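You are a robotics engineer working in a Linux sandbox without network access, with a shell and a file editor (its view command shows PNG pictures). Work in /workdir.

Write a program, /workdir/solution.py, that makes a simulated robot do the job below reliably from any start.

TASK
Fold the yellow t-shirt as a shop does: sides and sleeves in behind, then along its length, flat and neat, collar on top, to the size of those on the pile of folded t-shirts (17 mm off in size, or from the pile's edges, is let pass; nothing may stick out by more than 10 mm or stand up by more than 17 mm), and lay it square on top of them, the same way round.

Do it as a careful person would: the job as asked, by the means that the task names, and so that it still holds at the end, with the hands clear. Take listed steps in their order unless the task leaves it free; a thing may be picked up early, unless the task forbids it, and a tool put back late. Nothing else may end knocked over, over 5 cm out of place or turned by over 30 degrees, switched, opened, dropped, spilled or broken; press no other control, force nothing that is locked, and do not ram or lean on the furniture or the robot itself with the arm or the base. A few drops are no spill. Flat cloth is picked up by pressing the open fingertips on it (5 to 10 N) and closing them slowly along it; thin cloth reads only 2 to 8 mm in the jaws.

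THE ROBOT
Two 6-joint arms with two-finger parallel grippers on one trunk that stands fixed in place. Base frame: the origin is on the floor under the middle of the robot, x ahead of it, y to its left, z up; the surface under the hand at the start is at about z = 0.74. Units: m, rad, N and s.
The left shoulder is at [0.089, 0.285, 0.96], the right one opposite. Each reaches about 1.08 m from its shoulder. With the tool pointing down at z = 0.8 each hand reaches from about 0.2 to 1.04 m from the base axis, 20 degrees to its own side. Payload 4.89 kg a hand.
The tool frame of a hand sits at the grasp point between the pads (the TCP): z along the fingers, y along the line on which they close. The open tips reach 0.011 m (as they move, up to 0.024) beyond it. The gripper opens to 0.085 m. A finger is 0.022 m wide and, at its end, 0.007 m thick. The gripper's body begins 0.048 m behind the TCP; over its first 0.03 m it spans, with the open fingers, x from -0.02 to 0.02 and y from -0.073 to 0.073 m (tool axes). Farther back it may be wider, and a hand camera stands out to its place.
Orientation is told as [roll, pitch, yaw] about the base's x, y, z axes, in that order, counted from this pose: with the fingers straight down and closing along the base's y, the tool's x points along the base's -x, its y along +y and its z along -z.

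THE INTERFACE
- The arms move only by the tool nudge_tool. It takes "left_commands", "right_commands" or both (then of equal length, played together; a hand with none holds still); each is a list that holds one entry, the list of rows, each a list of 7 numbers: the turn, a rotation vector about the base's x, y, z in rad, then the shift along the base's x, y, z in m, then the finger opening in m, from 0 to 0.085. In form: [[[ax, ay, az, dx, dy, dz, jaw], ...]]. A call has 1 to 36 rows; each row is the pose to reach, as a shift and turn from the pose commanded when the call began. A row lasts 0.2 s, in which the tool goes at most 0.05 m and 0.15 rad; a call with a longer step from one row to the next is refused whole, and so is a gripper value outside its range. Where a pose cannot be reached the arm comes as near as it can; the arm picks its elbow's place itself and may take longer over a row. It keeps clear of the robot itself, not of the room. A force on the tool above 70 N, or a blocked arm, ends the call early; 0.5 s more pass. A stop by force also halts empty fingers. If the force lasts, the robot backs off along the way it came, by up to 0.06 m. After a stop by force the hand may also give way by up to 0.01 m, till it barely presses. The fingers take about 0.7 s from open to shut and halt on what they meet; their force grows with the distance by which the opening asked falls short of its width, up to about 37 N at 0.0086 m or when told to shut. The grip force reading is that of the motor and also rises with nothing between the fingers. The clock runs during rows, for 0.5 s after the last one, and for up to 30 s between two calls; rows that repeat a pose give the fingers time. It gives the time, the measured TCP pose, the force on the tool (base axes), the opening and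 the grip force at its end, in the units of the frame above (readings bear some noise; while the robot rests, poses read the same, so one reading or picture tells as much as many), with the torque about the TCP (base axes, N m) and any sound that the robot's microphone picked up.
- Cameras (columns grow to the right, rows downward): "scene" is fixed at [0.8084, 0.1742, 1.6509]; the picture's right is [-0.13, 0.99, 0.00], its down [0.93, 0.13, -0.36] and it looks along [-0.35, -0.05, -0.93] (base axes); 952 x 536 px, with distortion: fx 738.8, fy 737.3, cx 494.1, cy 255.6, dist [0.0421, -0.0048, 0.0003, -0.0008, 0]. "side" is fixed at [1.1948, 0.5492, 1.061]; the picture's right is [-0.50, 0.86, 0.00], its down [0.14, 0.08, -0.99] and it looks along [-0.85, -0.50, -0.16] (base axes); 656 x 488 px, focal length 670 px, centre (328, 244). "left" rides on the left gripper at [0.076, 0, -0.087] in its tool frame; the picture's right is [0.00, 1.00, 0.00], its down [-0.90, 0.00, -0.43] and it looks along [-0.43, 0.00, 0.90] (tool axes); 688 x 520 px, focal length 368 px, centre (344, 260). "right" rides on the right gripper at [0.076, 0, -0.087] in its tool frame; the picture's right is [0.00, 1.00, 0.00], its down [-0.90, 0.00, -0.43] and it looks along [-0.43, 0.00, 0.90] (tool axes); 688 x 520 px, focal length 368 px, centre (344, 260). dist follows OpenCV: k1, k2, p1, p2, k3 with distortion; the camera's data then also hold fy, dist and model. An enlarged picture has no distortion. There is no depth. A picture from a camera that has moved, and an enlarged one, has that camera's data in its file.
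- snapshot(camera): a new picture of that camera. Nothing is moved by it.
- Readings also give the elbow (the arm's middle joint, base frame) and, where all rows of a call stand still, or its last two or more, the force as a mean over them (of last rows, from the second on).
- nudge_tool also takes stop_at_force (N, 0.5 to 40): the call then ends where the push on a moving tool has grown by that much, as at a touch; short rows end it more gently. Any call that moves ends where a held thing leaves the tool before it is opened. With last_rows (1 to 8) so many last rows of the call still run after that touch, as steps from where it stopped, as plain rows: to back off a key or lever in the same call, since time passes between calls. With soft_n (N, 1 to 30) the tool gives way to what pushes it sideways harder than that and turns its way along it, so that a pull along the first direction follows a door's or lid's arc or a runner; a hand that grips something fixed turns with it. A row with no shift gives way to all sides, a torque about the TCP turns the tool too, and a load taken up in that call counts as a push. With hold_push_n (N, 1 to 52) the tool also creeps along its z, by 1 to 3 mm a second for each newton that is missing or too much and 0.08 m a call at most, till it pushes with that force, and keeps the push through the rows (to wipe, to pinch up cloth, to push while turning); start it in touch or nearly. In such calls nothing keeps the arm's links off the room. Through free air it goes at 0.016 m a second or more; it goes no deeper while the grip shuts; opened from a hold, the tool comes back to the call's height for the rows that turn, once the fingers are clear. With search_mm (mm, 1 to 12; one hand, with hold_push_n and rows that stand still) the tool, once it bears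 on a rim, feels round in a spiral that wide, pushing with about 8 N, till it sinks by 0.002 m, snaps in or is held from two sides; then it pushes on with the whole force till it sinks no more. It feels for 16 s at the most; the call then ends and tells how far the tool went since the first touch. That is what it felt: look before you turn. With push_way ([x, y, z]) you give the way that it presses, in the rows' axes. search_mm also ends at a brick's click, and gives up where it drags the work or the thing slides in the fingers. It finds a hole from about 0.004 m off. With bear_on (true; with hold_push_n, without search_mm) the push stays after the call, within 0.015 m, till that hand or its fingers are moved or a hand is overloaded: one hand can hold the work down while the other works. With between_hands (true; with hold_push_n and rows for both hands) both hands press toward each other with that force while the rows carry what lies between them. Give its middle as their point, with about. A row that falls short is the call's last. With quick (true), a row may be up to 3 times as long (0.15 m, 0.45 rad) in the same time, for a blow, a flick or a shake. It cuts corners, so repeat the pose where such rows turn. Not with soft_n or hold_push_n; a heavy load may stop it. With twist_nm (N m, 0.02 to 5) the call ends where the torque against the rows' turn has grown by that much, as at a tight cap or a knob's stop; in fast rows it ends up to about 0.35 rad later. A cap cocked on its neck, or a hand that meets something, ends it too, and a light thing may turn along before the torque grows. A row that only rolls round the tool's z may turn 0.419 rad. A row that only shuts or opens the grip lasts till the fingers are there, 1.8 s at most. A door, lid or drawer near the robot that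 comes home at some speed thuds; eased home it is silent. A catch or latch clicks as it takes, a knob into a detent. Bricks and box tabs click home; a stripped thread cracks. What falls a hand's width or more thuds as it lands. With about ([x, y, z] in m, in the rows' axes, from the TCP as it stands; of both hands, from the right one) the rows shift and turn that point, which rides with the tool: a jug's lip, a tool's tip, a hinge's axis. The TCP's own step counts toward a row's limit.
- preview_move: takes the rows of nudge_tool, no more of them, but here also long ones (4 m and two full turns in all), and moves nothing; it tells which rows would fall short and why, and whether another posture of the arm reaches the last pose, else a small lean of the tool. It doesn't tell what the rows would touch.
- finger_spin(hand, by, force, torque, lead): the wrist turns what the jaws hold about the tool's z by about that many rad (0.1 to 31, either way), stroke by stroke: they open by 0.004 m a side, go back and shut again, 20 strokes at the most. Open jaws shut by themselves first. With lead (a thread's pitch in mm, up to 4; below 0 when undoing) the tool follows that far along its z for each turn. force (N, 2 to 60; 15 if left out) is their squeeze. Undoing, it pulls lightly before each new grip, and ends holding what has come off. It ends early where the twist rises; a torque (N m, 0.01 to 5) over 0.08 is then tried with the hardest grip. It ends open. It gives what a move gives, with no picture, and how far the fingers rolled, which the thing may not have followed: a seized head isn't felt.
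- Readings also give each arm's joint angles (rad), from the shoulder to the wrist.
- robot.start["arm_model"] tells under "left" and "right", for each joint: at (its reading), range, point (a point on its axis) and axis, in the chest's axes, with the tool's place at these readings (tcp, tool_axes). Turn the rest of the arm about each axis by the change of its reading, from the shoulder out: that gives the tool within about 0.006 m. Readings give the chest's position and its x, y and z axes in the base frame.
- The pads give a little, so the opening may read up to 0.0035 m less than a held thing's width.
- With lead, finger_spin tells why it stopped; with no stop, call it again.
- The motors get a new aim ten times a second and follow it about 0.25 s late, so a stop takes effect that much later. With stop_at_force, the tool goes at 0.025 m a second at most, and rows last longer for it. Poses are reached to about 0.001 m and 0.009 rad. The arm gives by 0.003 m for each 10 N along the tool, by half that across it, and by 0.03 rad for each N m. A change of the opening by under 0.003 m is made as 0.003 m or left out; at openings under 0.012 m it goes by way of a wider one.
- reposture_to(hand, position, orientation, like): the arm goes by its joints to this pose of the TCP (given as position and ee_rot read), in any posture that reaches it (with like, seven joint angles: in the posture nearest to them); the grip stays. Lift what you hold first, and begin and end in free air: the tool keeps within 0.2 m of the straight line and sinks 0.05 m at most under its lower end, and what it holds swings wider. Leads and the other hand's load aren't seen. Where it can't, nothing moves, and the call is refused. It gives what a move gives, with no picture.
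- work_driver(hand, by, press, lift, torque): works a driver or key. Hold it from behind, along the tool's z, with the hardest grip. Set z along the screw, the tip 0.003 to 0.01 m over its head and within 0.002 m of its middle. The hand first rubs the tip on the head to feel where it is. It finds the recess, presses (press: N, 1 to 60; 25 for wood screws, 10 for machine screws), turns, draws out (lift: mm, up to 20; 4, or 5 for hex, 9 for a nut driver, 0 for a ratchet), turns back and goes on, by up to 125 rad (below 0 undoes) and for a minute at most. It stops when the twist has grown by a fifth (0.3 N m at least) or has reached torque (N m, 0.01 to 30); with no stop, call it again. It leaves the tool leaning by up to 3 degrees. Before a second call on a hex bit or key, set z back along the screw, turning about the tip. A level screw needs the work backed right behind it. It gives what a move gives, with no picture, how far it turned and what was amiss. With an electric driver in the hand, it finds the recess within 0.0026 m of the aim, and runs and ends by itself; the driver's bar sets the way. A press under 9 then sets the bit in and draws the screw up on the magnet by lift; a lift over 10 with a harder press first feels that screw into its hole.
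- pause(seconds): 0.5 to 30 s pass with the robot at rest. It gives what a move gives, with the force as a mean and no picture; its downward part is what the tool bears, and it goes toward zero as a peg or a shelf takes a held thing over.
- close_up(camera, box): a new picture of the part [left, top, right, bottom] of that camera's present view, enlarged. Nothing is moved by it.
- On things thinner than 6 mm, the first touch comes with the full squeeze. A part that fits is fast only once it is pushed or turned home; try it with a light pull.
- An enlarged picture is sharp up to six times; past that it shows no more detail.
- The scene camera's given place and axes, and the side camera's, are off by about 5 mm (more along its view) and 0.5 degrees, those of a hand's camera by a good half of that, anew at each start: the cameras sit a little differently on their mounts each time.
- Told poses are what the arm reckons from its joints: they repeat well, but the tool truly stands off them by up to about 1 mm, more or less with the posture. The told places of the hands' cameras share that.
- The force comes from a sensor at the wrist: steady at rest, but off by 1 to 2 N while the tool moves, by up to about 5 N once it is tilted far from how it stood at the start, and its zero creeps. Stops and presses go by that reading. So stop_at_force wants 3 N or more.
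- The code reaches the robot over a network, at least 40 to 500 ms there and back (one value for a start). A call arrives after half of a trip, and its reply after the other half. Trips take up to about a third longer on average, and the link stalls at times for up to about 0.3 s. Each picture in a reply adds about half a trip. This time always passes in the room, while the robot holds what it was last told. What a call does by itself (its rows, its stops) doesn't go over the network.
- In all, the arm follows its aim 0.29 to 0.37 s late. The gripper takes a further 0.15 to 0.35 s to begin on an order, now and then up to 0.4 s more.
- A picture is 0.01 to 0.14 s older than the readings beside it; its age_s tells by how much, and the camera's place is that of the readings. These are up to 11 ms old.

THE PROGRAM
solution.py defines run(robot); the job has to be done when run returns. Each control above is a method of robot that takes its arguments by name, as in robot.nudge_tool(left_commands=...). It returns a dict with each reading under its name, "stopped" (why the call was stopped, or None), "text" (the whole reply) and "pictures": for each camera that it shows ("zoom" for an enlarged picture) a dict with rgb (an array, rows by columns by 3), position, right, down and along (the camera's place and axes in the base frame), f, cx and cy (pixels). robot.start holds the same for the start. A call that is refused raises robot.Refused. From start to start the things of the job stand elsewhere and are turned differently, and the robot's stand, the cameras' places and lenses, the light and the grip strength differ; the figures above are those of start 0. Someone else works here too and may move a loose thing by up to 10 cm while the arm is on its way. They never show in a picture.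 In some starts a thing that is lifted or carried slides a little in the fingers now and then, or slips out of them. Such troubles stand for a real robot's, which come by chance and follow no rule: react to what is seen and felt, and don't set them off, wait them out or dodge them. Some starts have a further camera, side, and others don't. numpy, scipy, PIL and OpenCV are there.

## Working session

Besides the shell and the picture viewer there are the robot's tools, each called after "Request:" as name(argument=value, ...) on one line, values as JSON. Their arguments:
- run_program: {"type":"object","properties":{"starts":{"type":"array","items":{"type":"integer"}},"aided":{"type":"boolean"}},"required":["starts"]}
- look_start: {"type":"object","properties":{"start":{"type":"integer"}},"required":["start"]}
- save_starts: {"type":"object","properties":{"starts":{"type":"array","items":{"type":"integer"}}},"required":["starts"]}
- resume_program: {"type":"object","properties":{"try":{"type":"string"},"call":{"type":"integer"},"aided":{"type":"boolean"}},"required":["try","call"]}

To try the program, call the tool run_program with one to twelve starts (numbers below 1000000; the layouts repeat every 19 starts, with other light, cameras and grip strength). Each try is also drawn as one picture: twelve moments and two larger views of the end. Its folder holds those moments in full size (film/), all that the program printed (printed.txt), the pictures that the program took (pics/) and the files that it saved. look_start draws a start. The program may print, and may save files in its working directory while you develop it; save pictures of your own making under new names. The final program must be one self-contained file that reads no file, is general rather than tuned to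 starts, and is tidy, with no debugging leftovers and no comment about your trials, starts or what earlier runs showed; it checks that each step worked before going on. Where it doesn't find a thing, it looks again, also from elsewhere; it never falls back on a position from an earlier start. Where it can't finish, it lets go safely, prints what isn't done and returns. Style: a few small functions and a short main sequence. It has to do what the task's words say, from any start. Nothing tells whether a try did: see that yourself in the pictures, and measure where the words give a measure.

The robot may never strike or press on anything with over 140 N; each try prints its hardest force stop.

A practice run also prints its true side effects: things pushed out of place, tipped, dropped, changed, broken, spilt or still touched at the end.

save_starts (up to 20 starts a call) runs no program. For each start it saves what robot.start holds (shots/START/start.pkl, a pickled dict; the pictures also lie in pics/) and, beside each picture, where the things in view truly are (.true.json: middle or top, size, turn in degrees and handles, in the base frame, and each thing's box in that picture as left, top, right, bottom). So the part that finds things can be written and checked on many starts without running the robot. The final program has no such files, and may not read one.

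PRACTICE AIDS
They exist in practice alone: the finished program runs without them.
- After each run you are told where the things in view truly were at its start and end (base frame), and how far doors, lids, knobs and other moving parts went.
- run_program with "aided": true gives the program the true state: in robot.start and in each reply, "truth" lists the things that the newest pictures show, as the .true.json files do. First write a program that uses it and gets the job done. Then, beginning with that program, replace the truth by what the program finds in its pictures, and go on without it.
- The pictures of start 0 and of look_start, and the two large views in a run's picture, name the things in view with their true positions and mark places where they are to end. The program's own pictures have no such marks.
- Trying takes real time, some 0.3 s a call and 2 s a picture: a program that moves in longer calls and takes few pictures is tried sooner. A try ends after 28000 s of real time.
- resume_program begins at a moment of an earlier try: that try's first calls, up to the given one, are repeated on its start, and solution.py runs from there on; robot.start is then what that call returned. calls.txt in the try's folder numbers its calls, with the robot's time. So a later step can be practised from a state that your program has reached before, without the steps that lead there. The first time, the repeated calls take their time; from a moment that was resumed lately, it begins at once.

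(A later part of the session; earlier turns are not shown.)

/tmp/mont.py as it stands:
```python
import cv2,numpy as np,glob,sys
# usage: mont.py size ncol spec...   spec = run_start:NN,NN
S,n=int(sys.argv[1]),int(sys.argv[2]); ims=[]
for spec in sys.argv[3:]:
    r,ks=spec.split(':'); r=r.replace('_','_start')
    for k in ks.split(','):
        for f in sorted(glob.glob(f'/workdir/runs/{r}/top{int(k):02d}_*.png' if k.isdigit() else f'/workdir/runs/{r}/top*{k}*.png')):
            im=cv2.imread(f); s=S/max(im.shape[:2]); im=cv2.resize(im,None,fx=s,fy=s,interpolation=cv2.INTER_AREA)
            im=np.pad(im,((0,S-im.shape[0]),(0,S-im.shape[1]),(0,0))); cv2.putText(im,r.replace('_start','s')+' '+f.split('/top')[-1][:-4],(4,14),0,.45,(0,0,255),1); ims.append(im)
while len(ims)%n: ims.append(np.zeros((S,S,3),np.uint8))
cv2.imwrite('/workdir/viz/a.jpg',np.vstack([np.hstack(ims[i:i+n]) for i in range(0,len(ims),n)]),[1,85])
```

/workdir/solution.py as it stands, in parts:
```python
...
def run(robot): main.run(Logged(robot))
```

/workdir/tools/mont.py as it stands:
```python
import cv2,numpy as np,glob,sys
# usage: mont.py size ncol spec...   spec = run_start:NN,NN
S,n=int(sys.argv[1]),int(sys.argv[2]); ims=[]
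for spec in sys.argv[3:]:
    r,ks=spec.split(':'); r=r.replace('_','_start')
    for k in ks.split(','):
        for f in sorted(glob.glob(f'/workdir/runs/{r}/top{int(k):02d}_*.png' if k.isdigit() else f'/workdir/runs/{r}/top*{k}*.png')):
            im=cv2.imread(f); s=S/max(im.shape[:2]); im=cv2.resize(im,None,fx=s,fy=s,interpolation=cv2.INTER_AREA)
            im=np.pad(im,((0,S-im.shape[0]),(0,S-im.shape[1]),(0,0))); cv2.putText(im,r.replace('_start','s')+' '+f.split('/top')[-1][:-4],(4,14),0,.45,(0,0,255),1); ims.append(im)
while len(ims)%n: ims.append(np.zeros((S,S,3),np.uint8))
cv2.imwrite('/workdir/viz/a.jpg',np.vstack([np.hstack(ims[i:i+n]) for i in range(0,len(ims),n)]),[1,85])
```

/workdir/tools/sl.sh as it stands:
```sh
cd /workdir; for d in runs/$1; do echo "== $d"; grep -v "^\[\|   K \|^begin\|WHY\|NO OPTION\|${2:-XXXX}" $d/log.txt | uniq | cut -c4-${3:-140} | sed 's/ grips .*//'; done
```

Request:
run_program(starts=[1,12,10,7,9,2], aided=true)

```text
start 1: the program ran to its end; ended at 292 s after 136 calls; force stops 0; side effects: none; picture: runs/044_start1/film.png
truly, at the start (base frame, m): yellow t-shirt middle [0.739, 0.079, 0.766], its own corners (two of the hem, then the upper outer ends) [[0.742, 0.06, 0.741], [0.776, 0.118, 0.741], [0.797, 0.155, 0.745], [0.707, -0.015, 0.741]], the middle of its top edge [0.839, 0.135, 0.741], 24% lying open; folded blue t-shirt middle [0.946, 0.327, 0.771], turned -128.0 degrees
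truly, at the end (base frame, m): yellow t-shirt middle [0.939, 0.33, 0.793], its own corners (two of the hem, then the upper outer ends) [[1.003, 0.287, 0.792], [0.97, 0.26, 0.792], [1.001, 0.338, 0.801], [0.937, 0.352, 0.791]], the middle of its top edge [1.02, 0.262, 0.783], 29% lying open

start 12: the program ran to its end; ended at 378 s after 163 calls; force stops 0; side effects: none; picture: runs/044_start12/film.png
truly, at the start (base frame, m): yellow t-shirt middle [0.781, 0.021, 0.766], its own corners (two of the hem, then the upper outer ends) [[0.784, 0.002, 0.741], [0.815, 0.061, 0.741], [0.835, 0.099, 0.745], [0.753, -0.074, 0.741]], the middle of its top edge [0.878, 0.081, 0.741], 24% lying open
truly, at the end (base frame, m): yellow t-shirt middle [0.926, 0.275, 0.795], its own corners (two of the hem, then the upper outer ends) [[1.01, 0.263, 0.791], [0.984, 0.211, 0.793], [0.949, 0.289, 0.797], [0.894, 0.326, 0.794]], the middle of its top edge [1.032, 0.249, 0.786], 29% lying open

start 10: the program ran to its end; ended at 330 s after 129 calls; force stops 0; side effects: none; picture: runs/044_start10/film.png
truly, at the start (base frame, m): yellow t-shirt middle [0.639, 0.127, 0.766], its own corners (two of the hem, then the upper outer ends) [[0.65, 0.111, 0.741], [0.654, 0.178, 0.741], [0.656, 0.22, 0.745], [0.653, 0.029, 0.741]], the middle of its top edge [0.703, 0.222, 0.741], 24% lying open
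truly, at the end (base frame, m): yellow t-shirt middle [0.94, 0.213, 0.795], its own corners (two of the hem, then the upper outer ends) [[1.0, 0.183, 0.79], [0.964, 0.149, 0.791], [1.0, 0.217, 0.808], [0.962, 0.223, 0.79]], the middle of its top edge [1.011, 0.133, 0.783], 27% lying open

start 7: the program ran to its end; ended at 450 s after 196 calls; force stops 0; side effects: none; picture: runs/044_start7/film.png
truly, at the start (base frame, m): yellow t-shirt middle [0.575, -0.216, 0.766], its own corners (two of the hem, then the upper outer ends) [[0.563, -0.231, 0.741], [0.629, -0.218, 0.741], [0.67, -0.21, 0.745], [0.484, -0.254, 0.741]], the middle of its top edge [0.684, -0.255, 0.741], 24% lying open
truly, at the end (base frame, m): yellow t-shirt middle [0.915, -0.325, 0.794], its own corners (two of the hem, then the upper outer ends) [[0.948, -0.348, 0.791], [0.899, -0.365, 0.794], [0.966, -0.366, 0.8], [0.915, -0.364, 0.789]], the middle of its top edge [0.938, -0.442, 0.78], 30% lying open

start 9: the program ran to its end; ended at 315 s after 105 calls; force stops 0; side effects: none; picture: runs/044_start9/film.png
truly, at the start (base frame, m): yellow t-shirt middle [0.603, -0.528, 0.766], its own corners (two of the hem, then the upper outer ends) [[0.591, -0.543, 0.741], [0.657, -0.53, 0.741], [0.698, -0.522, 0.745], [0.512, -0.566, 0.741]], the middle of its top edge [0.712, -0.567, 0.741], 24% lying open
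truly, at the end (base frame, m): yellow t-shirt middle [0.614, -0.36, 0.748], its own corners (two of the hem, then the upper outer ends) [[0.425, -0.41, 0.759], [0.399, -0.358, 0.756], [0.72, -0.4, 0.747], [0.704, -0.319, 0.771]], the middle of its top edge [0.795, -0.333, 0.742], 50% lying open

start 2: the program ran to its end; ended at 271 s after 119 calls; force stops 0; side effects: tee pile was pushed out of place; picture: runs/044_start2/film.png
truly, at the start (base frame, m): yellow t-shirt middle [0.706, 0.119, 0.766], its own corners (two of the hem, then the upper outer ends) [[0.712, 0.101, 0.741], [0.737, 0.163, 0.741], [0.753, 0.202, 0.745], [0.687, 0.022, 0.741]], the middle of its top edge [0.798, 0.189, 0.741], 24% lying open
truly, at the end (base frame, m): yellow t-shirt middle [0.921, -0.102, 0.754], its own corners (two of the hem, then the upper outer ends) [[0.974, -0.131, 0.751], [0.959, -0.152, 0.75], [0.978, -0.087, 0.758], [0.916, -0.112, 0.745]], the middle of its top edge [1.004, -0.159, 0.742], 27% lying open; folded blue t-shirt middle [0.676, 0.062, 0.771], turned -123.0 degrees; folded green t-shirt middle [0.686, 0.059, 0.75], turned -124.0 degrees
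```

```bash
cd /workdir; bash tools/sl.sh '044_*' 'PINCH\|PLAN\|MARKS\|PILES' 125
```

```text
== runs/044_start1
PILE (0.946+0.331j) local (0.717+0.189j) yaw -127.0 size 0.219 0.177 h 0.034
SHIRT area 0.035 up False score 101 uneven 18.94 collar 0.53 at (0.4+0.22j) dir 82
SHIRT area 0.095 up True score 185 uneven 11.04 collar 0.89 at (0.34+0.26j) dir 168
SHIRT area 0.130 up False score 174 uneven 2.63 collar 0.46 at (0.3+0.27j) dir 28
SHOVEL [0.37+0.36j 0.44+0.43j]
SHIRT area 0.134 up False score 256 uneven 0.56 collar 0.86 at (0.31+0.27j) dir 29
SHIRT area 0.104 up False score 188 uneven 3.95 collar 0.76 at (0.29+0.3j) dir 29
SHIRT area 0.073 up False score 107 uneven 8.09 collar 0.68 at (0.31+0.27j) dir 32
BOX strip 0.427 x 0.180 extent [-0.218 -0.095  0.092] top 0.791 local (0.308+0.269j)
RELIEF peak 32 at (-5+79j) med 18 true 38
BOX bundle 0.217 x 0.188 extent [-0.109 -0.097  0.098] top 0.778 local (0.171+0.203j)
PILE (0.945+0.332j) local (0.717+0.188j) yaw -127.3 size 0.216 0.175 h 0.038
DEPOT [0.36 +0.236j 0.401+0.543j] 0.31
SLIDE [0.18+0.21j 0.4 +0.53j] 2.19 4 {'right': 'lean 0.19'}
BOX lined 0.220 x 0.193 extent [-0.112 -0.099  0.1  ] top 0.778 local (0.399+0.544j)
SLIDE [0.7 +0.19j 0.34+0.24j] 0.0 16 {'left': 'lean 0.00'}
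PILE (0.73+0.046j) local (0.362+0.238j) yaw -127.7 size 0.217 0.175 h 0.036
RELIEF peak 40 at (-13+79j) med 26 true 39
BOX onpile 0.222 x 0.189 extent [-0.114 -0.097  0.103] top 0.820 local (0.364+0.238j)
RESULT off (0.1+2.1j) turn -1.2 misfit 11
RELIEF peak 35 at (-34-69j) med 26 true 33
BOX onpile 0.222 x 0.190 extent [-0.114 -0.098  0.103] top 0.814 local (0.365+0.238j)
RESULT off (0.5+2.6j) turn -0.9 misfit 12
PUSH (0.362+0.238j) (0.99-0.13j) 0.358
SHOVEL [0.23+0.25j 0.59+0.21j]
RELIEF peak 33 at (-34-68j) med 24 true 33
BOX onpile 0.222 x 0.191 extent [-0.114 -0.099  0.1  ] top 0.814 local (0.713+0.192j)
RESULT off (-0.6-4.5j) turn 0.1 misfit 13
== runs/044_start10
PILE (0.927+0.24j) local (0.631+0.285j) yaw -120.4 size 0.217 0.176 h 0.030
SHIRT area 0.035 up False score 98 uneven 18.94 collar 0.57 at (0.35+0.16j) dir 57
SHIRT area 0.103 up True score 183 uneven 9.28 collar 0.87 at (0.29+0.24j) dir 155
SHIRT area 0.135 up False score 241 uneven 0.67 collar 0.60 at (0.3+0.25j) dir 21
SHIRT area 0.104 up False score 160 uneven 4.25 collar 0.51 at (0.28+0.29j) dir 21
SHIRT area 0.073 up False score 96 uneven 8.44 collar 0.56 at (0.3+0.25j) dir 21
BOX strip 0.425 x 0.181 extent [-0.217 -0.099  0.093] top 0.781 local (0.295+0.252j)
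RELIEF peak 33 at (-45+77j) med 24 true 40
BOX bundle 0.222 x 0.184 extent [-0.113 -0.093  0.095] top 0.780 local (0.147+0.199j)
PILE (0.937+0.229j) local (0.63+0.299j) yaw -134.0 size 0.218 0.176 h 0.030
DEPOT [0.389+0.256j 0.397+0.546j] 0.29
SLIDE [0.16+0.2j  0.4 +0.53j] 1.97 4 {'right': 'lean 0.10'}
BOX lined 0.225 x 0.187 extent [-0.115 -0.097  0.095] top 0.779 local (0.394+0.551j)
SLIDE [0.61+0.3j  0.37+0.26j] 0.0 16 {'left': 'lean 0.00'}
PILE (0.735+0.09j) local (0.389+0.257j) yaw -133.2 size 0.216 0.175 h 0.030
RELIEF peak 30 at (39+29j) med 22 true 36
BOX onpile 0.227 x 0.181 extent [-0.117 -0.092  0.096] top 0.817 local (0.389+0.262j)
RESULT off (4.9-0.6j) turn -0.8 misfit 12
PUSH (0.389+0.257j) (0.04+1j) 0.052
SHOVEL [0.38+0.1j  0.39+0.16j]
RELIEF peak 30 at (36+30j) med 22 true 36
BOX onpile 0.227 x 0.182 extent [-0.117 -0.092  0.095] top 0.817 local (0.381+0.307j)
RESULT off (-2.1-9.8j) turn -6.9 misfit 26
PUSH (0.382+0.302j) (1+0.08j) 0.247
SHOVEL [0.25+0.29j 0.5 +0.31j]
RELIEF peak 30 at (40+30j) med 22 true 36
BOX onpile 0.228 x 0.184 extent [-0.118 -0.095  0.094] top 0.817 local (0.623+0.327j)
RESULT off (4.9-5.3j) turn 2.1 misfit 14
== runs/044_start12
PILE (0.949+0.267j) local (0.678+0.184j) yaw -116.8 size 0.216 0.175 h 0.036
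SHIRT area 0.035 up False score 103 uneven 18.94 collar 0.55 at (0.39+0.24j) dir 79
SHIRT area 0.100 up True score 188 uneven 10.14 collar 0.69 at (0.27+0.27j) dir 171
SHIRT area 0.137 up False score 225 uneven 0.76 collar 0.55 at (0.26+0.26j) dir 38
SHIRT area 0.106 up False score 142 uneven 4.20 collar 0.50 at (0.23+0.29j) dir 36
SHIRT area 0.077 up False score 93 uneven 7.46 collar 0.50 at (0.25+0.26j) dir 41
SHIRT area 0.075 up False score 92 uneven 8.13 collar 0.50 at (0.25+0.26j) dir 42
BOX strip 0.432 x 0.182 extent [-0.219 -0.096  0.093] top 0.784 local (0.254+0.257j)
RELIEF peak 46 at (-29+49j) med 38 true 42
BOX bundle 0.217 x 0.192 extent [-0.113 -0.098  0.101] top 0.782 local (0.127+0.167j)
PILE (0.95+0.267j) local (0.678+0.185j) yaw -116.7 size 0.217 0.176 h 0.034
DEPOT [0.305+0.203j 0.402+0.497j] 0.31
SLIDE [0.14+0.18j 0.4 +0.48j] 2.51 4 {'right': 'lean 0.22'}
BOX lined 0.221 x 0.194 extent [-0.113 -0.098  0.099] top 0.781 local (0.388+0.492j)
SLIDE [0.66+0.19j 0.29+0.21j] 0.0 16 {'left': 'lean 0.00'}
PILE (0.704-0.007j) local (0.31+0.205j) yaw -116.9 size 0.218 0.175 h 0.034
SLIDE [0.38+0.48j 0.4 +0.49j] 0.07 4 {'right': 'lean 0.25'}
BOX lined 0.222 x 0.194 extent [-0.114 -0.098  0.099] top 0.781 local (0.402+0.499j)
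RELIEF peak 40 at (-17+50j) med 30 true 38
BOX onpile 0.220 x 0.191 extent [-0.113 -0.099  0.103] top 0.819 local (0.313+0.207j)
RESULT off (2.7+1.8j) turn 1.3 misfit 12
PUSH (0.31+0.205j) (0.31+0.95j) 0.095
SHOVEL [0.26+0.06j 0.29+0.15j]
RELIEF peak 40 at (-12+50j) med 30 true 38
BOX onpile 0.218 x 0.193 extent [-0.112 -0.1    0.103] top 0.819 local (0.342+0.282j)
RESULT off (-12.2+6.4j) turn 5.4 misfit 25
PUSH (0.339+0.28j) (0.4+0.92j) 0.048
SHOVEL [0.28+0.14j 0.3 +0.19j]
RELIEF peak 40 at (-11+57j) med 31 true 38
BOX onpile 0.218 x 0.194 extent [-0.112 -0.1    0.103] top 0.819 local (0.362+0.312j)
RESULT off (-9+7.6j) turn 2.5 misfit 22
PUSH (0.359+0.311j) (0.44+0.9j) 0.026
SHOVEL [0.29+0.17j 0.3 +0.2j ]
RELIEF peak 40 at (-16+56j) med 30 true 38
BOX onpile 0.219 x 0.194 extent [-0.112 -0.1    0.103] top 0.819 local (0.371+0.326j)
RESULT off (-7.8+4.1j) turn 1.3 misfit 16
PUSH (0.368+0.324j) (0.89-0.46j) 0.34
SHOVEL [0.25+0.39j 0.55+0.23j]
RELIEF peak 37 at (-11+49j) med 28 true 38
BOX onpile 0.221 x 0.191 extent [-0.114 -0.098  0.102] top 0.819 local (0.671+0.167j)
RESULT off (-1.1+1.6j) turn 3.7 misfit 16
== runs/044_start2
PILE (0.835+0.323j) local (0.637+0.156j) yaw -119.4 size 0.218 0.177 h 0.034
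SHIRT area 0.035 up False score 101 uneven 18.94 collar 0.53 at (0.4+0.2j) dir 76
SHIRT area 0.097 up True score 184 uneven 10.34 collar 0.90 at (0.31+0.25j) dir 154
SHIRT area 0.135 up False score 260 uneven 1.01 collar 0.39 at (0.3+0.25j) dir 20
SHIRT area 0.137 up True score 336 uneven 0.72 collar 0.94 at (0.25+0.27j) dir -175
SHIRT area 0.139 up False score 277 uneven 0.49 collar 0.71 at (0.29+0.23j) dir 31
SHIRT area 0.108 up False score 189 uneven 3.96 collar 0.59 at (0.27+0.27j) dir 30
SHIRT area 0.075 up False score 97 uneven 8.30 collar 0.66 at (0.29+0.23j) dir 33
BOX strip 0.430 x 0.181 extent [-0.217 -0.099  0.095] top 0.777 local (0.29+0.23j)
RELIEF peak 50 at (-54+83j) med 26 true 52
BOX bundle 0.220 x 0.186 extent [-0.114 -0.099  0.095] top 0.792 local (0.153+0.158j)
PILE (0.846+0.33j) local (0.649+0.159j) yaw -122.6 size 0.218 0.176 h 0.034
DEPOT [0.337+0.227j 0.404+0.53j ] 0.31
SLIDE [0.17+0.17j 0.4 +0.52j] 2.3 4 {'right': 'lean 0.08'}
BOX lined 0.221 x 0.191 extent [-0.114 -0.104  0.098] top 0.791 local (0.403+0.532j)
SLIDE [0.63+0.16j 0.32+0.23j] 0.0 16 {'left': 'lean 0.00'}
PRINT Setback: a move was refused: row 1 steps farther than a row can; nothing moved
== runs/044_start7
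PILE (0.918-0.339j) local (0.684+0.293j) yaw -161.8 size 0.218 0.176 h 0.032
SHIRT area 0.034 up False score 96 uneven 18.94 collar 0.60 at (0.34+0.17j) dir 92
SHIRT area 0.101 up True score 197 uneven 9.59 collar 0.85 at (0.36+0.25j) dir 129
SHIRT area 0.130 up False score 219 uneven 1.05 collar 0.54 at (0.31+0.28j) dir -7
SHIRT area 0.129 up True score 252 uneven 1.08 collar 0.87 at (0.26+0.27j) dir 158
SHIRT area 0.129 up False score 202 uneven 1.11 collar 0.60 at (0.31+0.29j) dir -6
SHIRT area 0.097 up False score 142 uneven 5.18 collar 0.49 at (0.31+0.34j) dir -7
SHIRT area 0.081 up False score 102 uneven 6.01 collar 0.49 at (0.29+0.32j) dir -4
SHIRT area 0.073 up False score 100 uneven 8.69 collar 0.49 at (0.3+0.3j) dir -11
BOX strip 0.425 x 0.183 extent [-0.214 -0.106  0.095] top 0.781 local (0.302+0.306j)
SLIDE [0.3+0.31j 0.3+0.19j] 0.0 4 {'right': 'lean 0.00'}
SLIDE [0.31+0.21j 0.32+0.19j] 0.0 4 {'right': 'lean 0.00'}
RELIEF peak 44 at (-28+78j) med 24 true 48
BOX bundle 0.235 x 0.188 extent [-0.122 -0.096  0.105] top 0.788 local (0.121+0.281j)
PILE (0.918-0.339j) local (0.684+0.293j) yaw -161.9 size 0.218 0.177 h 0.032
DEPOT [0.653+0.198j 0.476+0.527j] 0.29
SLIDE [0.13+0.27j 0.47+0.51j] 1.4 4 {'right': 'lean 0.00'}
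BOX lined 0.235 x 0.189 extent [-0.121 -0.098  0.105] top 0.787 local (0.467+0.523j)
SLIDE [0.66+0.3j 0.63+0.2j] 0.0 16 {'right': 'lean 0.00'}
PILE (0.889-0.249j) local (0.655+0.203j) yaw -162.5 size 0.217 0.176 h 0.034
SLIDE [0.46+0.51j 0.74+0.47j] -0.03 4 {'right': 'lean 0.05'}
BOX lined 0.236 x 0.191 extent [-0.122 -0.098  0.11 ] top 0.787 local (0.738+0.48j)
RELIEF peak 46 at (-29+76j) med 22 true 50
BOX onpile 0.236 x 0.192 extent [-0.123 -0.097  0.099] top 0.831 local (0.653+0.209j)
RESULT off (4.8-2.7j) turn -3.7 misfit 20
RELIEF peak 33 at (-14+74j) med 19 true 37
BOX onpile 0.236 x 0.189 extent [-0.124 -0.096  0.098] top 0.818 local (0.652+0.209j)
RESULT off (4.9-4.5j) turn -2.9 misfit 19
RELIEF peak 33 at (-2-41j) med 22 true 36
BOX onpile 0.236 x 0.190 extent [-0.123 -0.096  0.098] top 0.817 local (0.652+0.21j)
RESULT off (5-4.6j) turn -2.9 misfit 19
PUSH (0.655+0.203j) (0.3+0.95j) 0.095
SHOVEL [0.61+0.06j 0.64+0.15j]
RELIEF peak 33 at (-60+80j) med 20 true 36
BOX onpile 0.235 x 0.190 extent [-0.123 -0.096  0.098] top 0.817 local (0.681+0.289j)
RESULT off (-5.2-0.7j) turn -1.3 misfit 16
== runs/044_start9
PILE (0.932-0.453j) local (0.698+0.199j) yaw -163.3 size 0.219 0.178 h 0.026
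SHIRT area 0.035 up False score 98 uneven 18.94 collar 0.55 at (0.37+0.27j) dir 88
SLIDE [0.37+0.27j 0.22+0.22j] 0.0 4 {'right': 'lean 0.00'}
SHIRT area 0.036 up False score 101 uneven 18.94 collar 0.49 at (0.22+0.22j) dir 86
SHIRT area 0.106 up True score 232 uneven 8.82 collar 0.87 at (0.36+0.21j) dir 150
SHIRT area 0.133 up False score 221 uneven 0.98 collar 0.88 at (0.33+0.23j) dir -1
SHIRT area 0.101 up False score 155 uneven 4.32 collar 0.78 at (0.33+0.27j) dir 1
SHIRT area 0.078 up False score 122 uneven 7.06 collar 0.81 at (0.32+0.24j) dir 6
SHIRT area 0.073 up False score 116 uneven 8.54 collar 0.81 at (0.33+0.23j) dir 7
BOX strip 0.431 x 0.182 extent [-0.223 -0.095  0.093] top 0.783 local (0.333+0.235j)
SLIDE [0.33+0.24j 0.3 +0.1j ] 0.0 4 {'right': 'lean 0.00'}
PRINT Setback: there is no place where both hands reach the t-shirt
SLIDE [0.3 +0.12j 0.38+0.12j] 0.0 4 {'right': 'lean 0.00'}
PRINT Setback: the collar end does not fold over
```

```bash
cd /workdir; python3 - <<'E'
import glob,subprocess
sp=[]
for s in (1,10,12,7):
    fs=sorted(glob.glob(f'runs/044_start{s}/top*')); n=lambda k:[f.split('top')[-1][:2] for f in fs if k in f]
    sp.append(f'044_{s}:'+','.join([n('strip')[0],n('bundle')[0],n('onpile')[0],n('onpile')[-1],n('relief')[-1]]))
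subprocess.run(['python3','tools/mont.py','390','5']+sp)
E
```

```text
(no output)
```

View /workdir/viz/a.jpg

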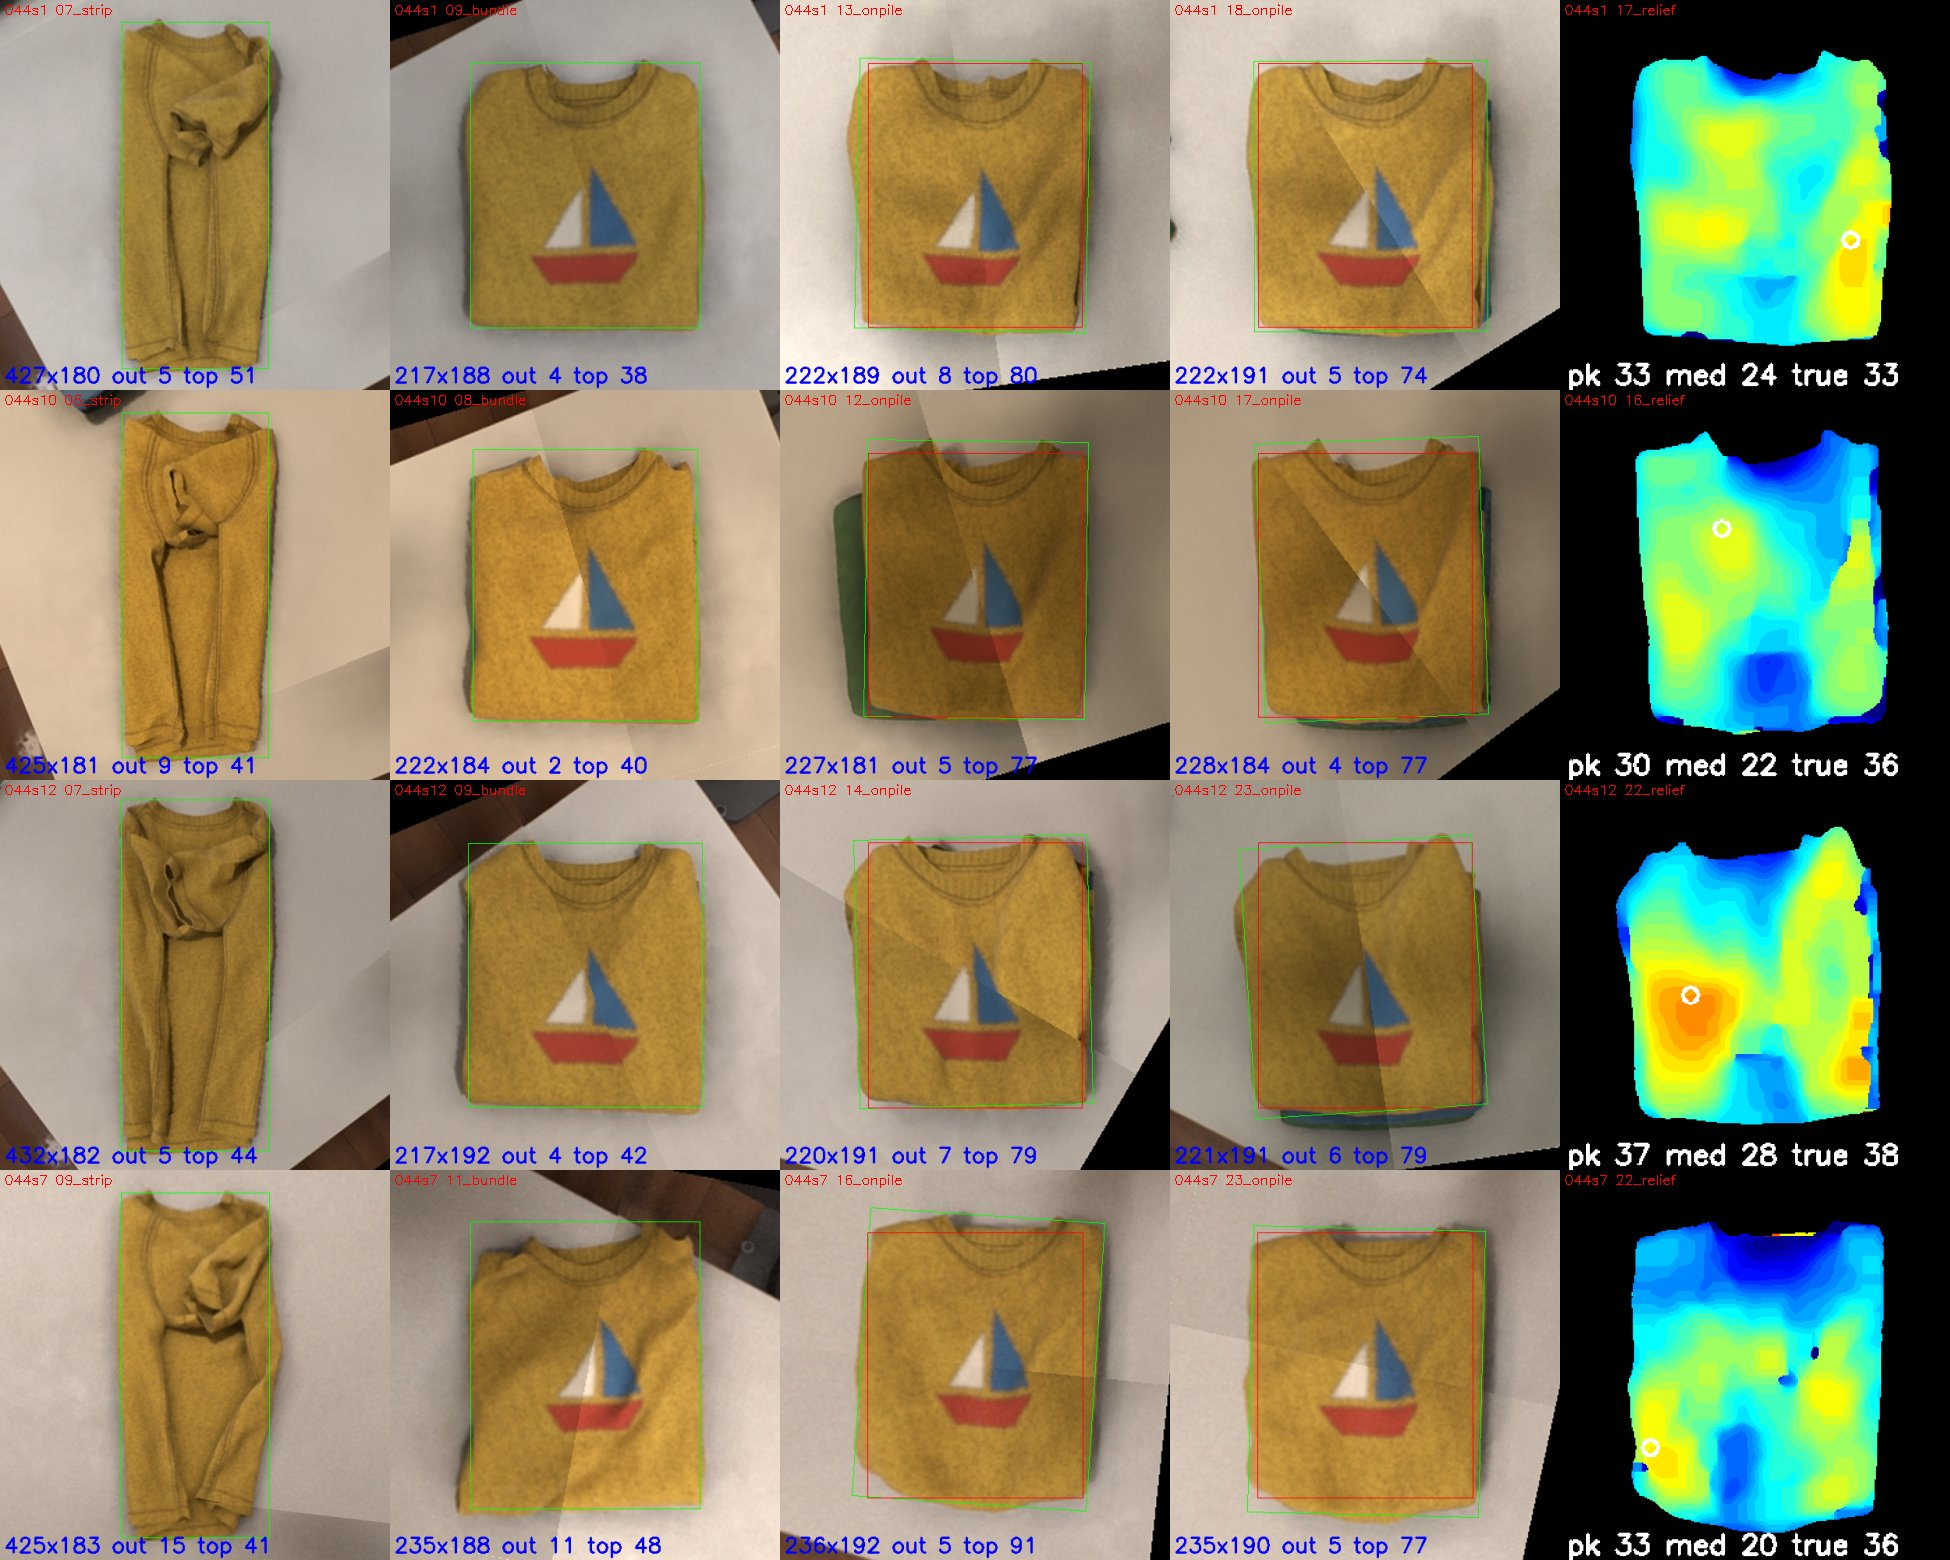

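View /workdir/runs/044_start1/film.png

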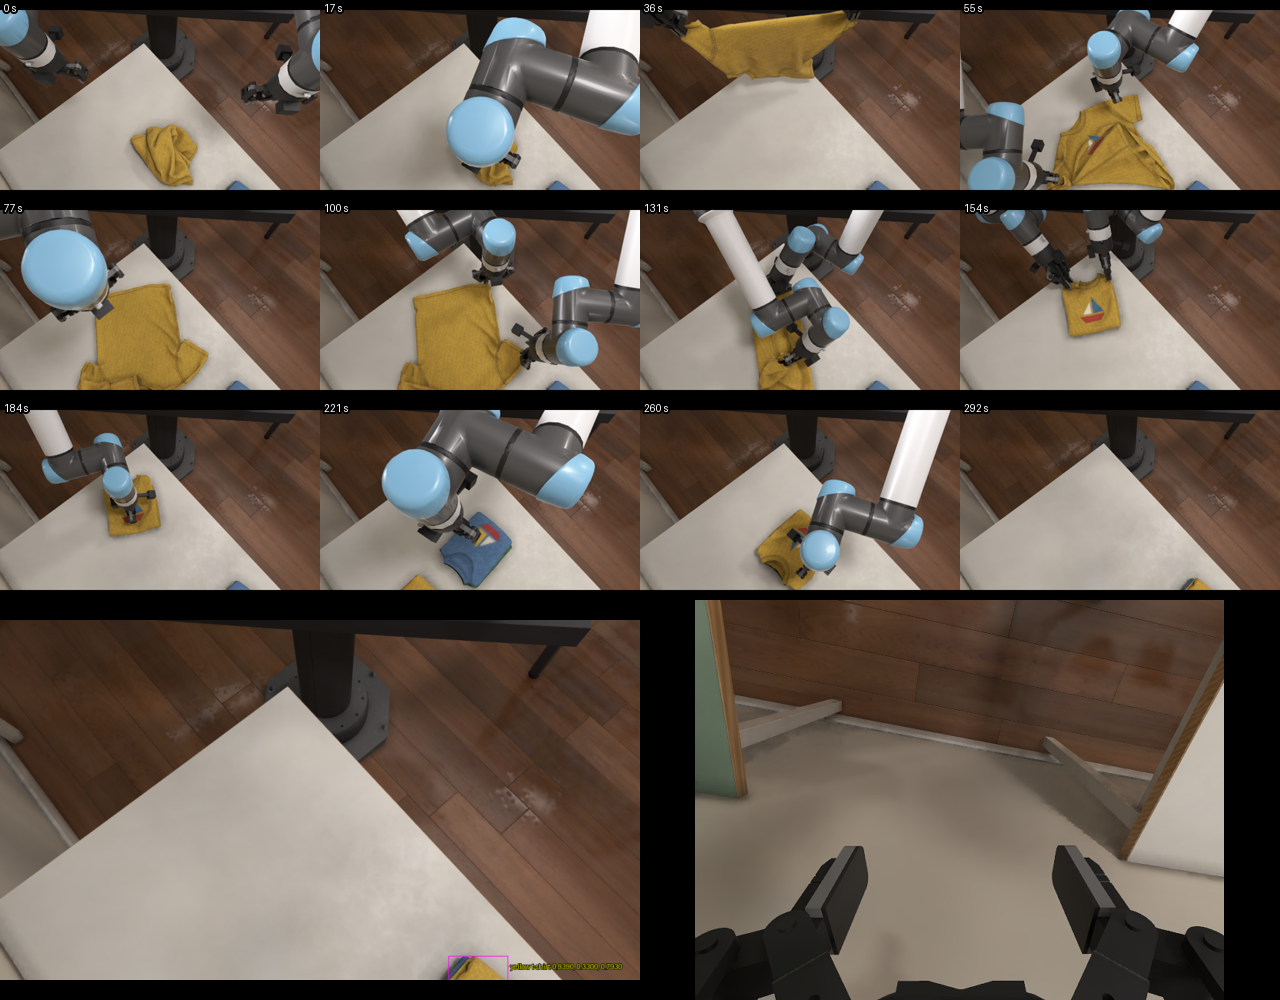

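```bash
cd /workdir && grep -v "   K " runs/044_start2/log.txt | tail -8 | cut -c1-200; echo; grep "PILES" runs/044_start10/log.txt runs/044_start12/log.txt runs/044_start1/log.txt runs/044_start2/log.txt| uniq | cut -c10-190; echo; grep -v "   K \|snapshot\|travel" runs/044_start10/log.txt | sed -n 4,50p | cut -c1-190; echo; grep -v "   K \|snapshot\|travel" runs/044_start9/log.txt | awk '/BOX strip/{f=1} f' | grep -v WHY | uniq -c | cut -c1-200
```

```text
   SLIDE [0.63+0.16j 0.32+0.23j] 0.0 16 {'left': 'lean 0.00'}
[113 t=259.6 w=1054] travel<press<slide | l [0.8349, 0.3115, 0.8434] F[-0.3, 0.6, -0.4] j0.0824 | r [0.4053, -0.6572, 1.0839] F[1.0, -0.1, -0.3] j0.0852 
[114 t=262.8 w=1057] press<slide<draw_pile | l [0.835, 0.3128, 0.7929] F[-0.2, 0.0, -0.6] j0.0824 stopped in row 7 (left hand): the force on the tool changed by as much as was asked; the commanded pos
[115 t=264.7 w=1061] slide<draw_pile<stack | l [0.8363, 0.3123, 0.7874] F[-2.3, -1.0, 14.4] j0.0809 
[116 t=268.1 w=1069] slide<draw_pile<stack | l [0.6644, 0.0462, 0.7872] F[3.3, 6.8, 15.3] j0.0809 
[117 t=270.5 w=1072] lift_off<slide<draw_pile | l [0.6613, 0.0442, 0.8585] F[-0.6, 0.2, -0.8] j0.0816 
   PRINT Setback: a move was refused: row 1 steps farther than a row can; nothing moved
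   PRINT Setback: a move was refused: row 1 steps farther than a row can; nothing moved

start10/log.txt:   PILES seen [('blue', [0.926, 0.241, 0.771], -121.0), ('green', [0.942, 0.242, 0.75], -123.0)]
start10/log.txt:   PILES seen [('blue', [0.935, 0.229, 0.771], -134.0), ('green', [0.961, 0.252, 0.75], -132.0)]
start10/log.txt:   PILES seen [('blue', [0.735, 0.091, 0.771], -134.0), ('green', [0.76, 0.115, 0.75], -131.0)]
start10/log.txt:   PILES stacked [('blue', [0.734, 0.092, 0.771], -134.0), ('green', [0.76, 0.115, 0.75], -131.0)]
start10/log.txt:   PILES settled [('blue', [0.734, 0.092, 0.771], -134.0), ('green', [0.76, 0.115, 0.75], -131.0)]
start10/log.txt:   PILES stacked [('blue', [0.76, 0.055, 0.771], -140.0), ('green', [0.784, 0.073, 0.75], -137.0)]
start10/log.txt:   PILES stacked [('blue', [0.94, 0.206, 0.771], -138.0), ('green', [0.943, 0.204, 0.75], -138.0)]
start12/log.txt:   PILES seen [('blue', [0.954, 0.264, 0.771], -117.0), ('green', [0.968, 0.265, 0.75], -120.0)]
start12/log.txt:   PILES seen [('blue', [0.707, -0.01, 0.771], -118.0), ('green', [0.721, -0.009, 0.75], -120.0)]
start12/log.txt:   PILES stacked [('blue', [0.707, -0.01, 0.771], -118.0), ('green', [0.721, -0.009, 0.75], -120.0)]
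start12/log.txt:   PILES settled [('blue', [0.707, -0.01, 0.771], -118.0), ('green', [0.721, -0.009, 0.75], -120.0)]
start12/log.txt:   PILES stacked [('blue', [0.778, -0.041, 0.771], -113.0), ('green', [0.781, -0.036, 0.75], -116.0)]
start12/log.txt:   PILES stacked [('blue', [0.813, -0.049, 0.771], -111.0), ('green', [0.814, -0.046, 0.75], -114.0)]
start12/log.txt:   PILES stacked [('blue', [0.83, -0.053, 0.771], -110.0), ('green', [0.83, -0.05, 0.75], -113.0)]
start12/log.txt:   PILES stacked [('blue', [0.926, 0.265, 0.771], -105.0), ('green', [0.924, 0.265, 0.75], -106.0)]
start1/log.txt:   PILES seen [('blue', [0.946, 0.327, 0.771], -128.0), ('green', [0.961, 0.325, 0.75], -131.0)]
start1/log.txt:   PILES seen [('blue', [0.729, 0.043, 0.771], -128.0), ('green', [0.744, 0.041, 0.75], -131.0)]
start1/log.txt:   PILES stacked [('blue', [0.729, 0.043, 0.771], -128.0), ('green', [0.744, 0.041, 0.75], -131.0)]
start1/log.txt:   PILES settled [('blue', [0.729, 0.043, 0.771], -128.0), ('green', [0.744, 0.041, 0.75], -131.0)]
start1/log.txt:   PILES stacked [('blue', [0.94, 0.316, 0.771], -126.0), ('green', [0.954, 0.316, 0.75], -127.0)]
start2/log.txt:   PILES seen [('blue', [0.839, 0.322, 0.771], -120.0), ('green', [0.855, 0.324, 0.75], -123.0)]
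start2/log.txt:   PILES seen [('blue', [0.849, 0.329, 0.771], -123.0), ('green', [0.859, 0.327, 0.75], -124.0)]

   SHIRT area 0.035 up False score 98 uneven 18.94 collar 0.57 at (0.35+0.16j) dir 57
   PLAN cost 0.02 end (0.4+0.29j) forward 20 grips {'left': ((0.352+0.059j), [0.65, 0.01, -0.05]), 'right': ((0.274+0.271j), [0.23, -0.03, 0.04])}
   PINCH {'left': ((0.352+0.059j), 'lean 0.05'), 'right': ((0.274+0.271j), 'lean 0.05')}
[14 t=29.7 w=51] pinch<lay_out<spread | l [0.5695, 0.2051, 0.7653] F[-1.0, 0.2, 5.0] j0.0347 | r [0.664, -0.0017, 0.7656] F[-0.1, -0.1, 5.4] j0.0353 
[15 t=32.0 w=96] pinch<lay_out<spread | l [0.5802, 0.1919, 0.7667] F[-1.9, 1.7, 7.8] j0.0036 | r [0.6606, 0.0147, 0.7677] F[0.9, -1.2, 5.7] j0.004 
[16 t=36.3 w=177] lay_out<spread | l [0.3709, -0.0026, 1.1441] F[-0.1, -0.6, -0.3] j0.0032 | r [0.4533, -0.1796, 1.1444] F[-0.3, -0.2, -0.3] j0.0023 
[17 t=41.6 w=246] lay_out<spread | l [0.3291, 0.0887, 1.1443] F[0.1, -1.6, 0.3] j0.0036 | r [0.4965, -0.2713, 1.1445] F[-0.9, 0.8, -0.3] j0.0023 stopped in row 4 (right hand): the force on t
[18 t=45.0 w=283] lay_out<spread | l [0.6968, 0.252, 0.7735] F[-1.0, 0.2, 0.2] j0.0036 | r [0.8502, -0.0958, 0.7765] F[-2.2, 1.5, 0.4] j0.0023 
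[19 t=46.6 w=295] let_go<lay_out<spread | l [0.6967, 0.2522, 0.7732] F[-1.3, 0.9, -0.8] j0.0203 | r [0.8501, -0.0962, 0.7766] F[-1.7, 0.6, 0.3] j0.0203 
[20 t=48.4 w=308] let_go<lay_out<spread | l [0.7314, 0.2753, 0.8633] F[-1.4, 1.0, -0.2] j0.0203 | r [0.8862, -0.0863, 0.8659] F[-0.6, -0.1, -0.3] j0.0203 
   SHIRT area 0.103 up True score 183 uneven 9.28 collar 0.87 at (0.29+0.24j) dir 155
   PLAN cost 5.82 end (0.4+0.31j) forward 25 grips {'left': ((0.138+0.158j), [-0.89, 0.04, 0.03]), 'right': ((0.294+0.461j), [0.17, -0.01, 0.05])}
   PINCH {'left': ((0.138+0.158j), 'lean 0.05'), 'right': ((0.294+0.461j), 'lean 0.05')}
[26 t=64.9 w=336] pinch<lay_out<spread | l [0.4849, -0.0166, 0.764] F[-0.3, -0.3, 3.2] j0.0367 | r [0.8095, -0.1244, 0.7646] F[-0.1, 0.5, 2.0] j0.0373 
[27 t=67.1 w=353] pinch<lay_out<spread | l [0.4996, -0.0049, 0.7661] F[-1.5, -2.0, 4.6] j0.0029 | r [0.8071, -0.106, 0.7664] F[1.2, -0.7, 4.3] j0.004 
[28 t=71.4 w=387] lay_out<spread | l [0.346, 0.0828, 1.1526] F[0.7, 0.3, -0.3] j0.0029 | r [0.4616, -0.2376, 1.1533] F[0.8, 0.1, -0.2] j0.004 
[29 t=73.5 w=403] lay_out<spread | l [0.3393, 0.1001, 1.1525] F[1.2, -2.3, -0.4] j0.0029 | r [0.4682, -0.2543, 1.153] F[-0.5, 1.4, 0.1] j0.004 stopped in row 1 (left hand): the force on the 
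[30 t=76.9 w=435] lay_out<spread | l [0.729, 0.2307, 0.7733] F[-0.3, 0.1, 0.0] j0.0029 | r [0.8459, -0.1067, 0.7754] F[-1.2, 2.2, 0.3] j0.004 
[31 t=78.7 w=446] let_go<lay_out<spread | l [0.7289, 0.231, 0.7784] F[-1.4, 0.9, 0.1] j0.02 | r [0.846, -0.1066, 0.7789] F[-1.2, 0.5, 0.0] j0.02 
[32 t=80.6 w=458] let_go<lay_out<spread | l [0.7559, 0.2635, 0.8678] F[-1.1, 0.8, -0.6] j0.02 | r [0.8834, -0.1163, 0.8693] F[-0.1, -0.5, -0.4] j0.02 
   SHIRT area 0.135 up False score 241 uneven 0.67 collar 0.60 at (0.3+0.25j) dir 21
   PINCH {'left': ((0.441+0.083j), 'lean 0.22'), 'right': ((0.193+0.05j), 'lean 0.05')}
[38 t=96.7 w=481] pinch<fold<fold_sides | l [0.6509, 0.2563, 0.7663] F[-0.3, -0.3, 2.2] j0.0275 | r [0.449, 0.1016, 0.7652] F[-0.1, 0.0, 3.9] j0.0275 
[39 t=98.9 w=494] pinch<fold<fold_sides | l [0.6623, 0.25, 0.7674] F[-0.9, 0.8, 4.9] j0.0023 | r [0.4566, 0.091, 0.7661] F[-1.1, 0.8, 3.9] j0.002 
[40 t=102.2 w=517] fold<fold_sides | l [0.7581, 0.0286, 0.7803] F[-0.9, -0.9, -0.8] j0.0023 | r [0.5048, -0.027, 0.7764] F[0.7, -1.3, 0.4] j0.002 
[41 t=105.0 w=533] let_go<fold<fold_sides | l [0.7575, 0.0274, 0.7844] F[-0.4, -0.6, -1.6] j0.0203 | r [0.5046, -0.0269, 0.7815] F[0.7, -0.7, -0.3] j0.02 
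[42 t=106.8 w=543] let_go<fold<fold_sides | l [0.7475, -0.0134, 0.8737] F[-0.9, -1.0, -1.1] j0.0203 | r [0.5158, -0.0674, 0.8718] F[0.2, -1.0, 0.3] j0.02 
   SHIRT area 0.104 up False score 160 uneven 4.25 collar 0.51 at (0.28+0.29j) dir 21
   PINCH {'right': ((0.276+0.47j), 'lean 0.25'), 'left': ((0.086+0.321j), 'lean 0.05')}
[48 t=123.8 w=568] pinch<fold<fold_sides | l [0.564, -0.1699, 0.7651] F[-0.6, -0.2, 2.6] j0.0268 | r [0.8106, -0.1425, 0.7665] F[-2.0, 0.5, 4.2] j0.0268 
[49 t=126.0 w=584] pinch<fold<fold_sides | l [0.5597, -0.1574, 0.7659] F[-0.4, -1.5, 3.0] j0.002 | r [0.8108, -0.1291, 0.7676] F[-1.3, 0.1, 4.1] j0.0032 
[50 t=129.5 w=616] fold<fold_sides | l [0.5184, -0.0456, 0.776] F[0.4, 0.4, 0.3] j0.002 | r [0.736, 0.0831, 0.7786] F[-1.8, 0.4, 0.0] j0.0032 
[51 t=132.2 w=633] let_go<fold<fold_sides | l [0.5183, -0.0455, 0.7813] F[0.4, 0.4, 0.4] j0.02 | r [0.7352, 0.0833, 0.7847] F[-1.5, 0.2, 0.5] j0.02 
[52 t=134.0 w=642] let_go<fold<fold_sides | l [0.5041, -0.0057, 0.8708] F[0.5, 0.7, -0.1] j0.02 | r [0.7109, 0.1176, 0.8741] F[-1.4, 0.2, 0.5] j0.02 
   SHIRT area 0.073 up False score 96 uneven 8.44 collar 0.56 at (0.3+0.25j) dir 21
   BOX strip 0.425 x 0.181 extent [-0.217 -0.099  0.093] top 0.781 local (0.295+0.252j)
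   PINCH {'left': ((0.501+0.251j), 'lean 0.25'), 'right': ((0.443+0.383j), 'lean 0.36')}
[58 t=152.0 w=669] pinch<fold<fold_or_move | l [0.8096, 0.1782, 0.7648] F[-1.3, -0.2, 3.7] j0.0452 | r [0.8648, 0.0294, 0.7663] F[1.0, 0.1, 4.2] j0.0448 
[59 t=154.2 w=684] pinch<fold<fold_or_move | l [0.7888, 0.17, 0.767] F[1.0, 0.4, 2.4] j0.0043 | r [0.8427, 0.0262, 0.7695] F[2.1, 0.7, 5.5] j0.004 
[60 t=158.4 w=740] fold<fold_or_move<fold_length | l [0.3991, 0.0059, 0.787] F[1.6, -0.2, -0.1] j0.004 | r [0.4614, -0.1339, 0.7861] F[3.8, -3.4, 0.7] j0.0029 
[61 t=160.2 w=760] let_go<fold<fold_or_move | l [0.3993, 0.006, 0.7919] F[1.7, 0.0, -0.6] j0.02 | r [0.4616, -0.1337, 0.7912] F[3.2, -3.6, 0.1] j0.0196 
[62 t=162.0 w=777] let_go<fold<fold_or_move | l [0.3607, -0.0104, 0.8823] F[1.0, -0.6, -1.1] j0.02 | r [0.4229, -0.1502, 0.8806] F[3.6, -3.4, 0.6] j0.0196 
   RELIEF peak 33 at (-45+77j) med 24 true 40
   BOX bundle 0.222 x 0.184 extent [-0.113 -0.093  0.095] top 0.780 local (0.147+0.199j)
   PILE (0.937+0.229j) local (0.63+0.299j) yaw -134.0 size 0.218 0.176 h 0.030
   PILES seen [('blue', [0.935, 0.229, 0.771], -134.0), ('green', [0.961, 0.252, 0.75], -132.0)]
   DEPOT [0.389+0.256j 0.397+0.546j] 0.29

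      1    BOX strip 0.431 x 0.182 extent [-0.223 -0.095  0.093] top 0.783 local (0.333+0.235j)
      1    NO OPTION of 0
      1    NO OPTION of 1024
      1    SLIDE [0.33+0.24j 0.3 +0.1j ] 0.0 4 {'right': 'lean 0.00'}
      1 [78 t=180.8 w=753] press<slide<fold_or_move | r [0.5672, -0.4887, 0.7581] F[-0.8, -0.1, 2.0] j0.0801 stopped in row 7 (right hand): the force on the tool changed by as much as was asked; the c
      1 [79 t=182.8 w=777] slide<fold_or_move<fold_length | r [0.5334, -0.3539, 0.7568] F[-0.4, -1.4, 3.7] j0.0803 
      1 [80 t=184.5 w=790] lift_off<slide<fold_or_move | r [0.5333, -0.3543, 0.8352] F[0.1, 0.1, -0.4] j0.0801 
     35    NO OPTION of 1024
      1    NO OPTION of 512
     73    NO OPTION of 0
      1    NO OPTION of 1024
      1    NO OPTION of 1792
      1    NO OPTION of 2048
      1    NO OPTION of 1024
      2    NO OPTION of 2048
     60    NO OPTION of 1024
      1    NO OPTION of 512
      1    NO OPTION of 1024
      1    NO OPTION of 0
      1    NO OPTION of 1024
    102    NO OPTION of 0
      1    PRINT Setback: there is no place where both hands reach the t-shirt
     36    NO OPTION of 1024
     73    NO OPTION of 0
      1    NO OPTION of 1024
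      1    NO OPTION of 1792
      1    NO OPTION of 2048
      1    NO OPTION of 1024
      2    NO OPTION of 2048
     62    NO OPTION of 1024
      1    NO OPTION of 0
      1    NO OPTION of 1024
    102    NO OPTION of 0
      1    PRINT Setback: there is no place where both hands reach the t-shirt
     35    NO OPTION of 1024
     73    NO OPTION of 0
      1    NO OPTION of 1024
      1    NO OPTION of 1792
      1    NO OPTION of 2048
      1    NO OPTION of 1024
      2    NO OPTION of 2048
     61    NO OPTION of 1024
      1    NO OPTION of 0
      1    NO OPTION of 1024
    102    NO OPTION of 0
      1    PRINT Setback: there is no place where both hands reach the t-shirt
     15    NO OPTION of 1024
      1    SLIDE [0.3 +0.12j 0.38+0.12j] 0.0 4 {'right': 'lean 0.00'}
      1 [98 t=304.2 w=1069] press<slide<fold_or_move | r [0.5397, -0.3769, 0.7588] F[-0.5, -0.2, 1.6] j0.0803 stopped in row 7 (right hand): the force on the tool changed by as much as was asked; the 
      1 [99 t=305.6 w=1079] slide<fold_or_move<fold_length | r [0.6086, -0.3684, 0.7578] F[-1.3, -0.1, 2.4] j0.0803 
      1 [100 t=307.3 w=1087] lift_off<slide<fold_or_move | r [0.6081, -0.3684, 0.8366] F[-0.6, -0.2, -0.3] j0.0801 
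      1    PRINT Setback: the collar end does not fold over
```

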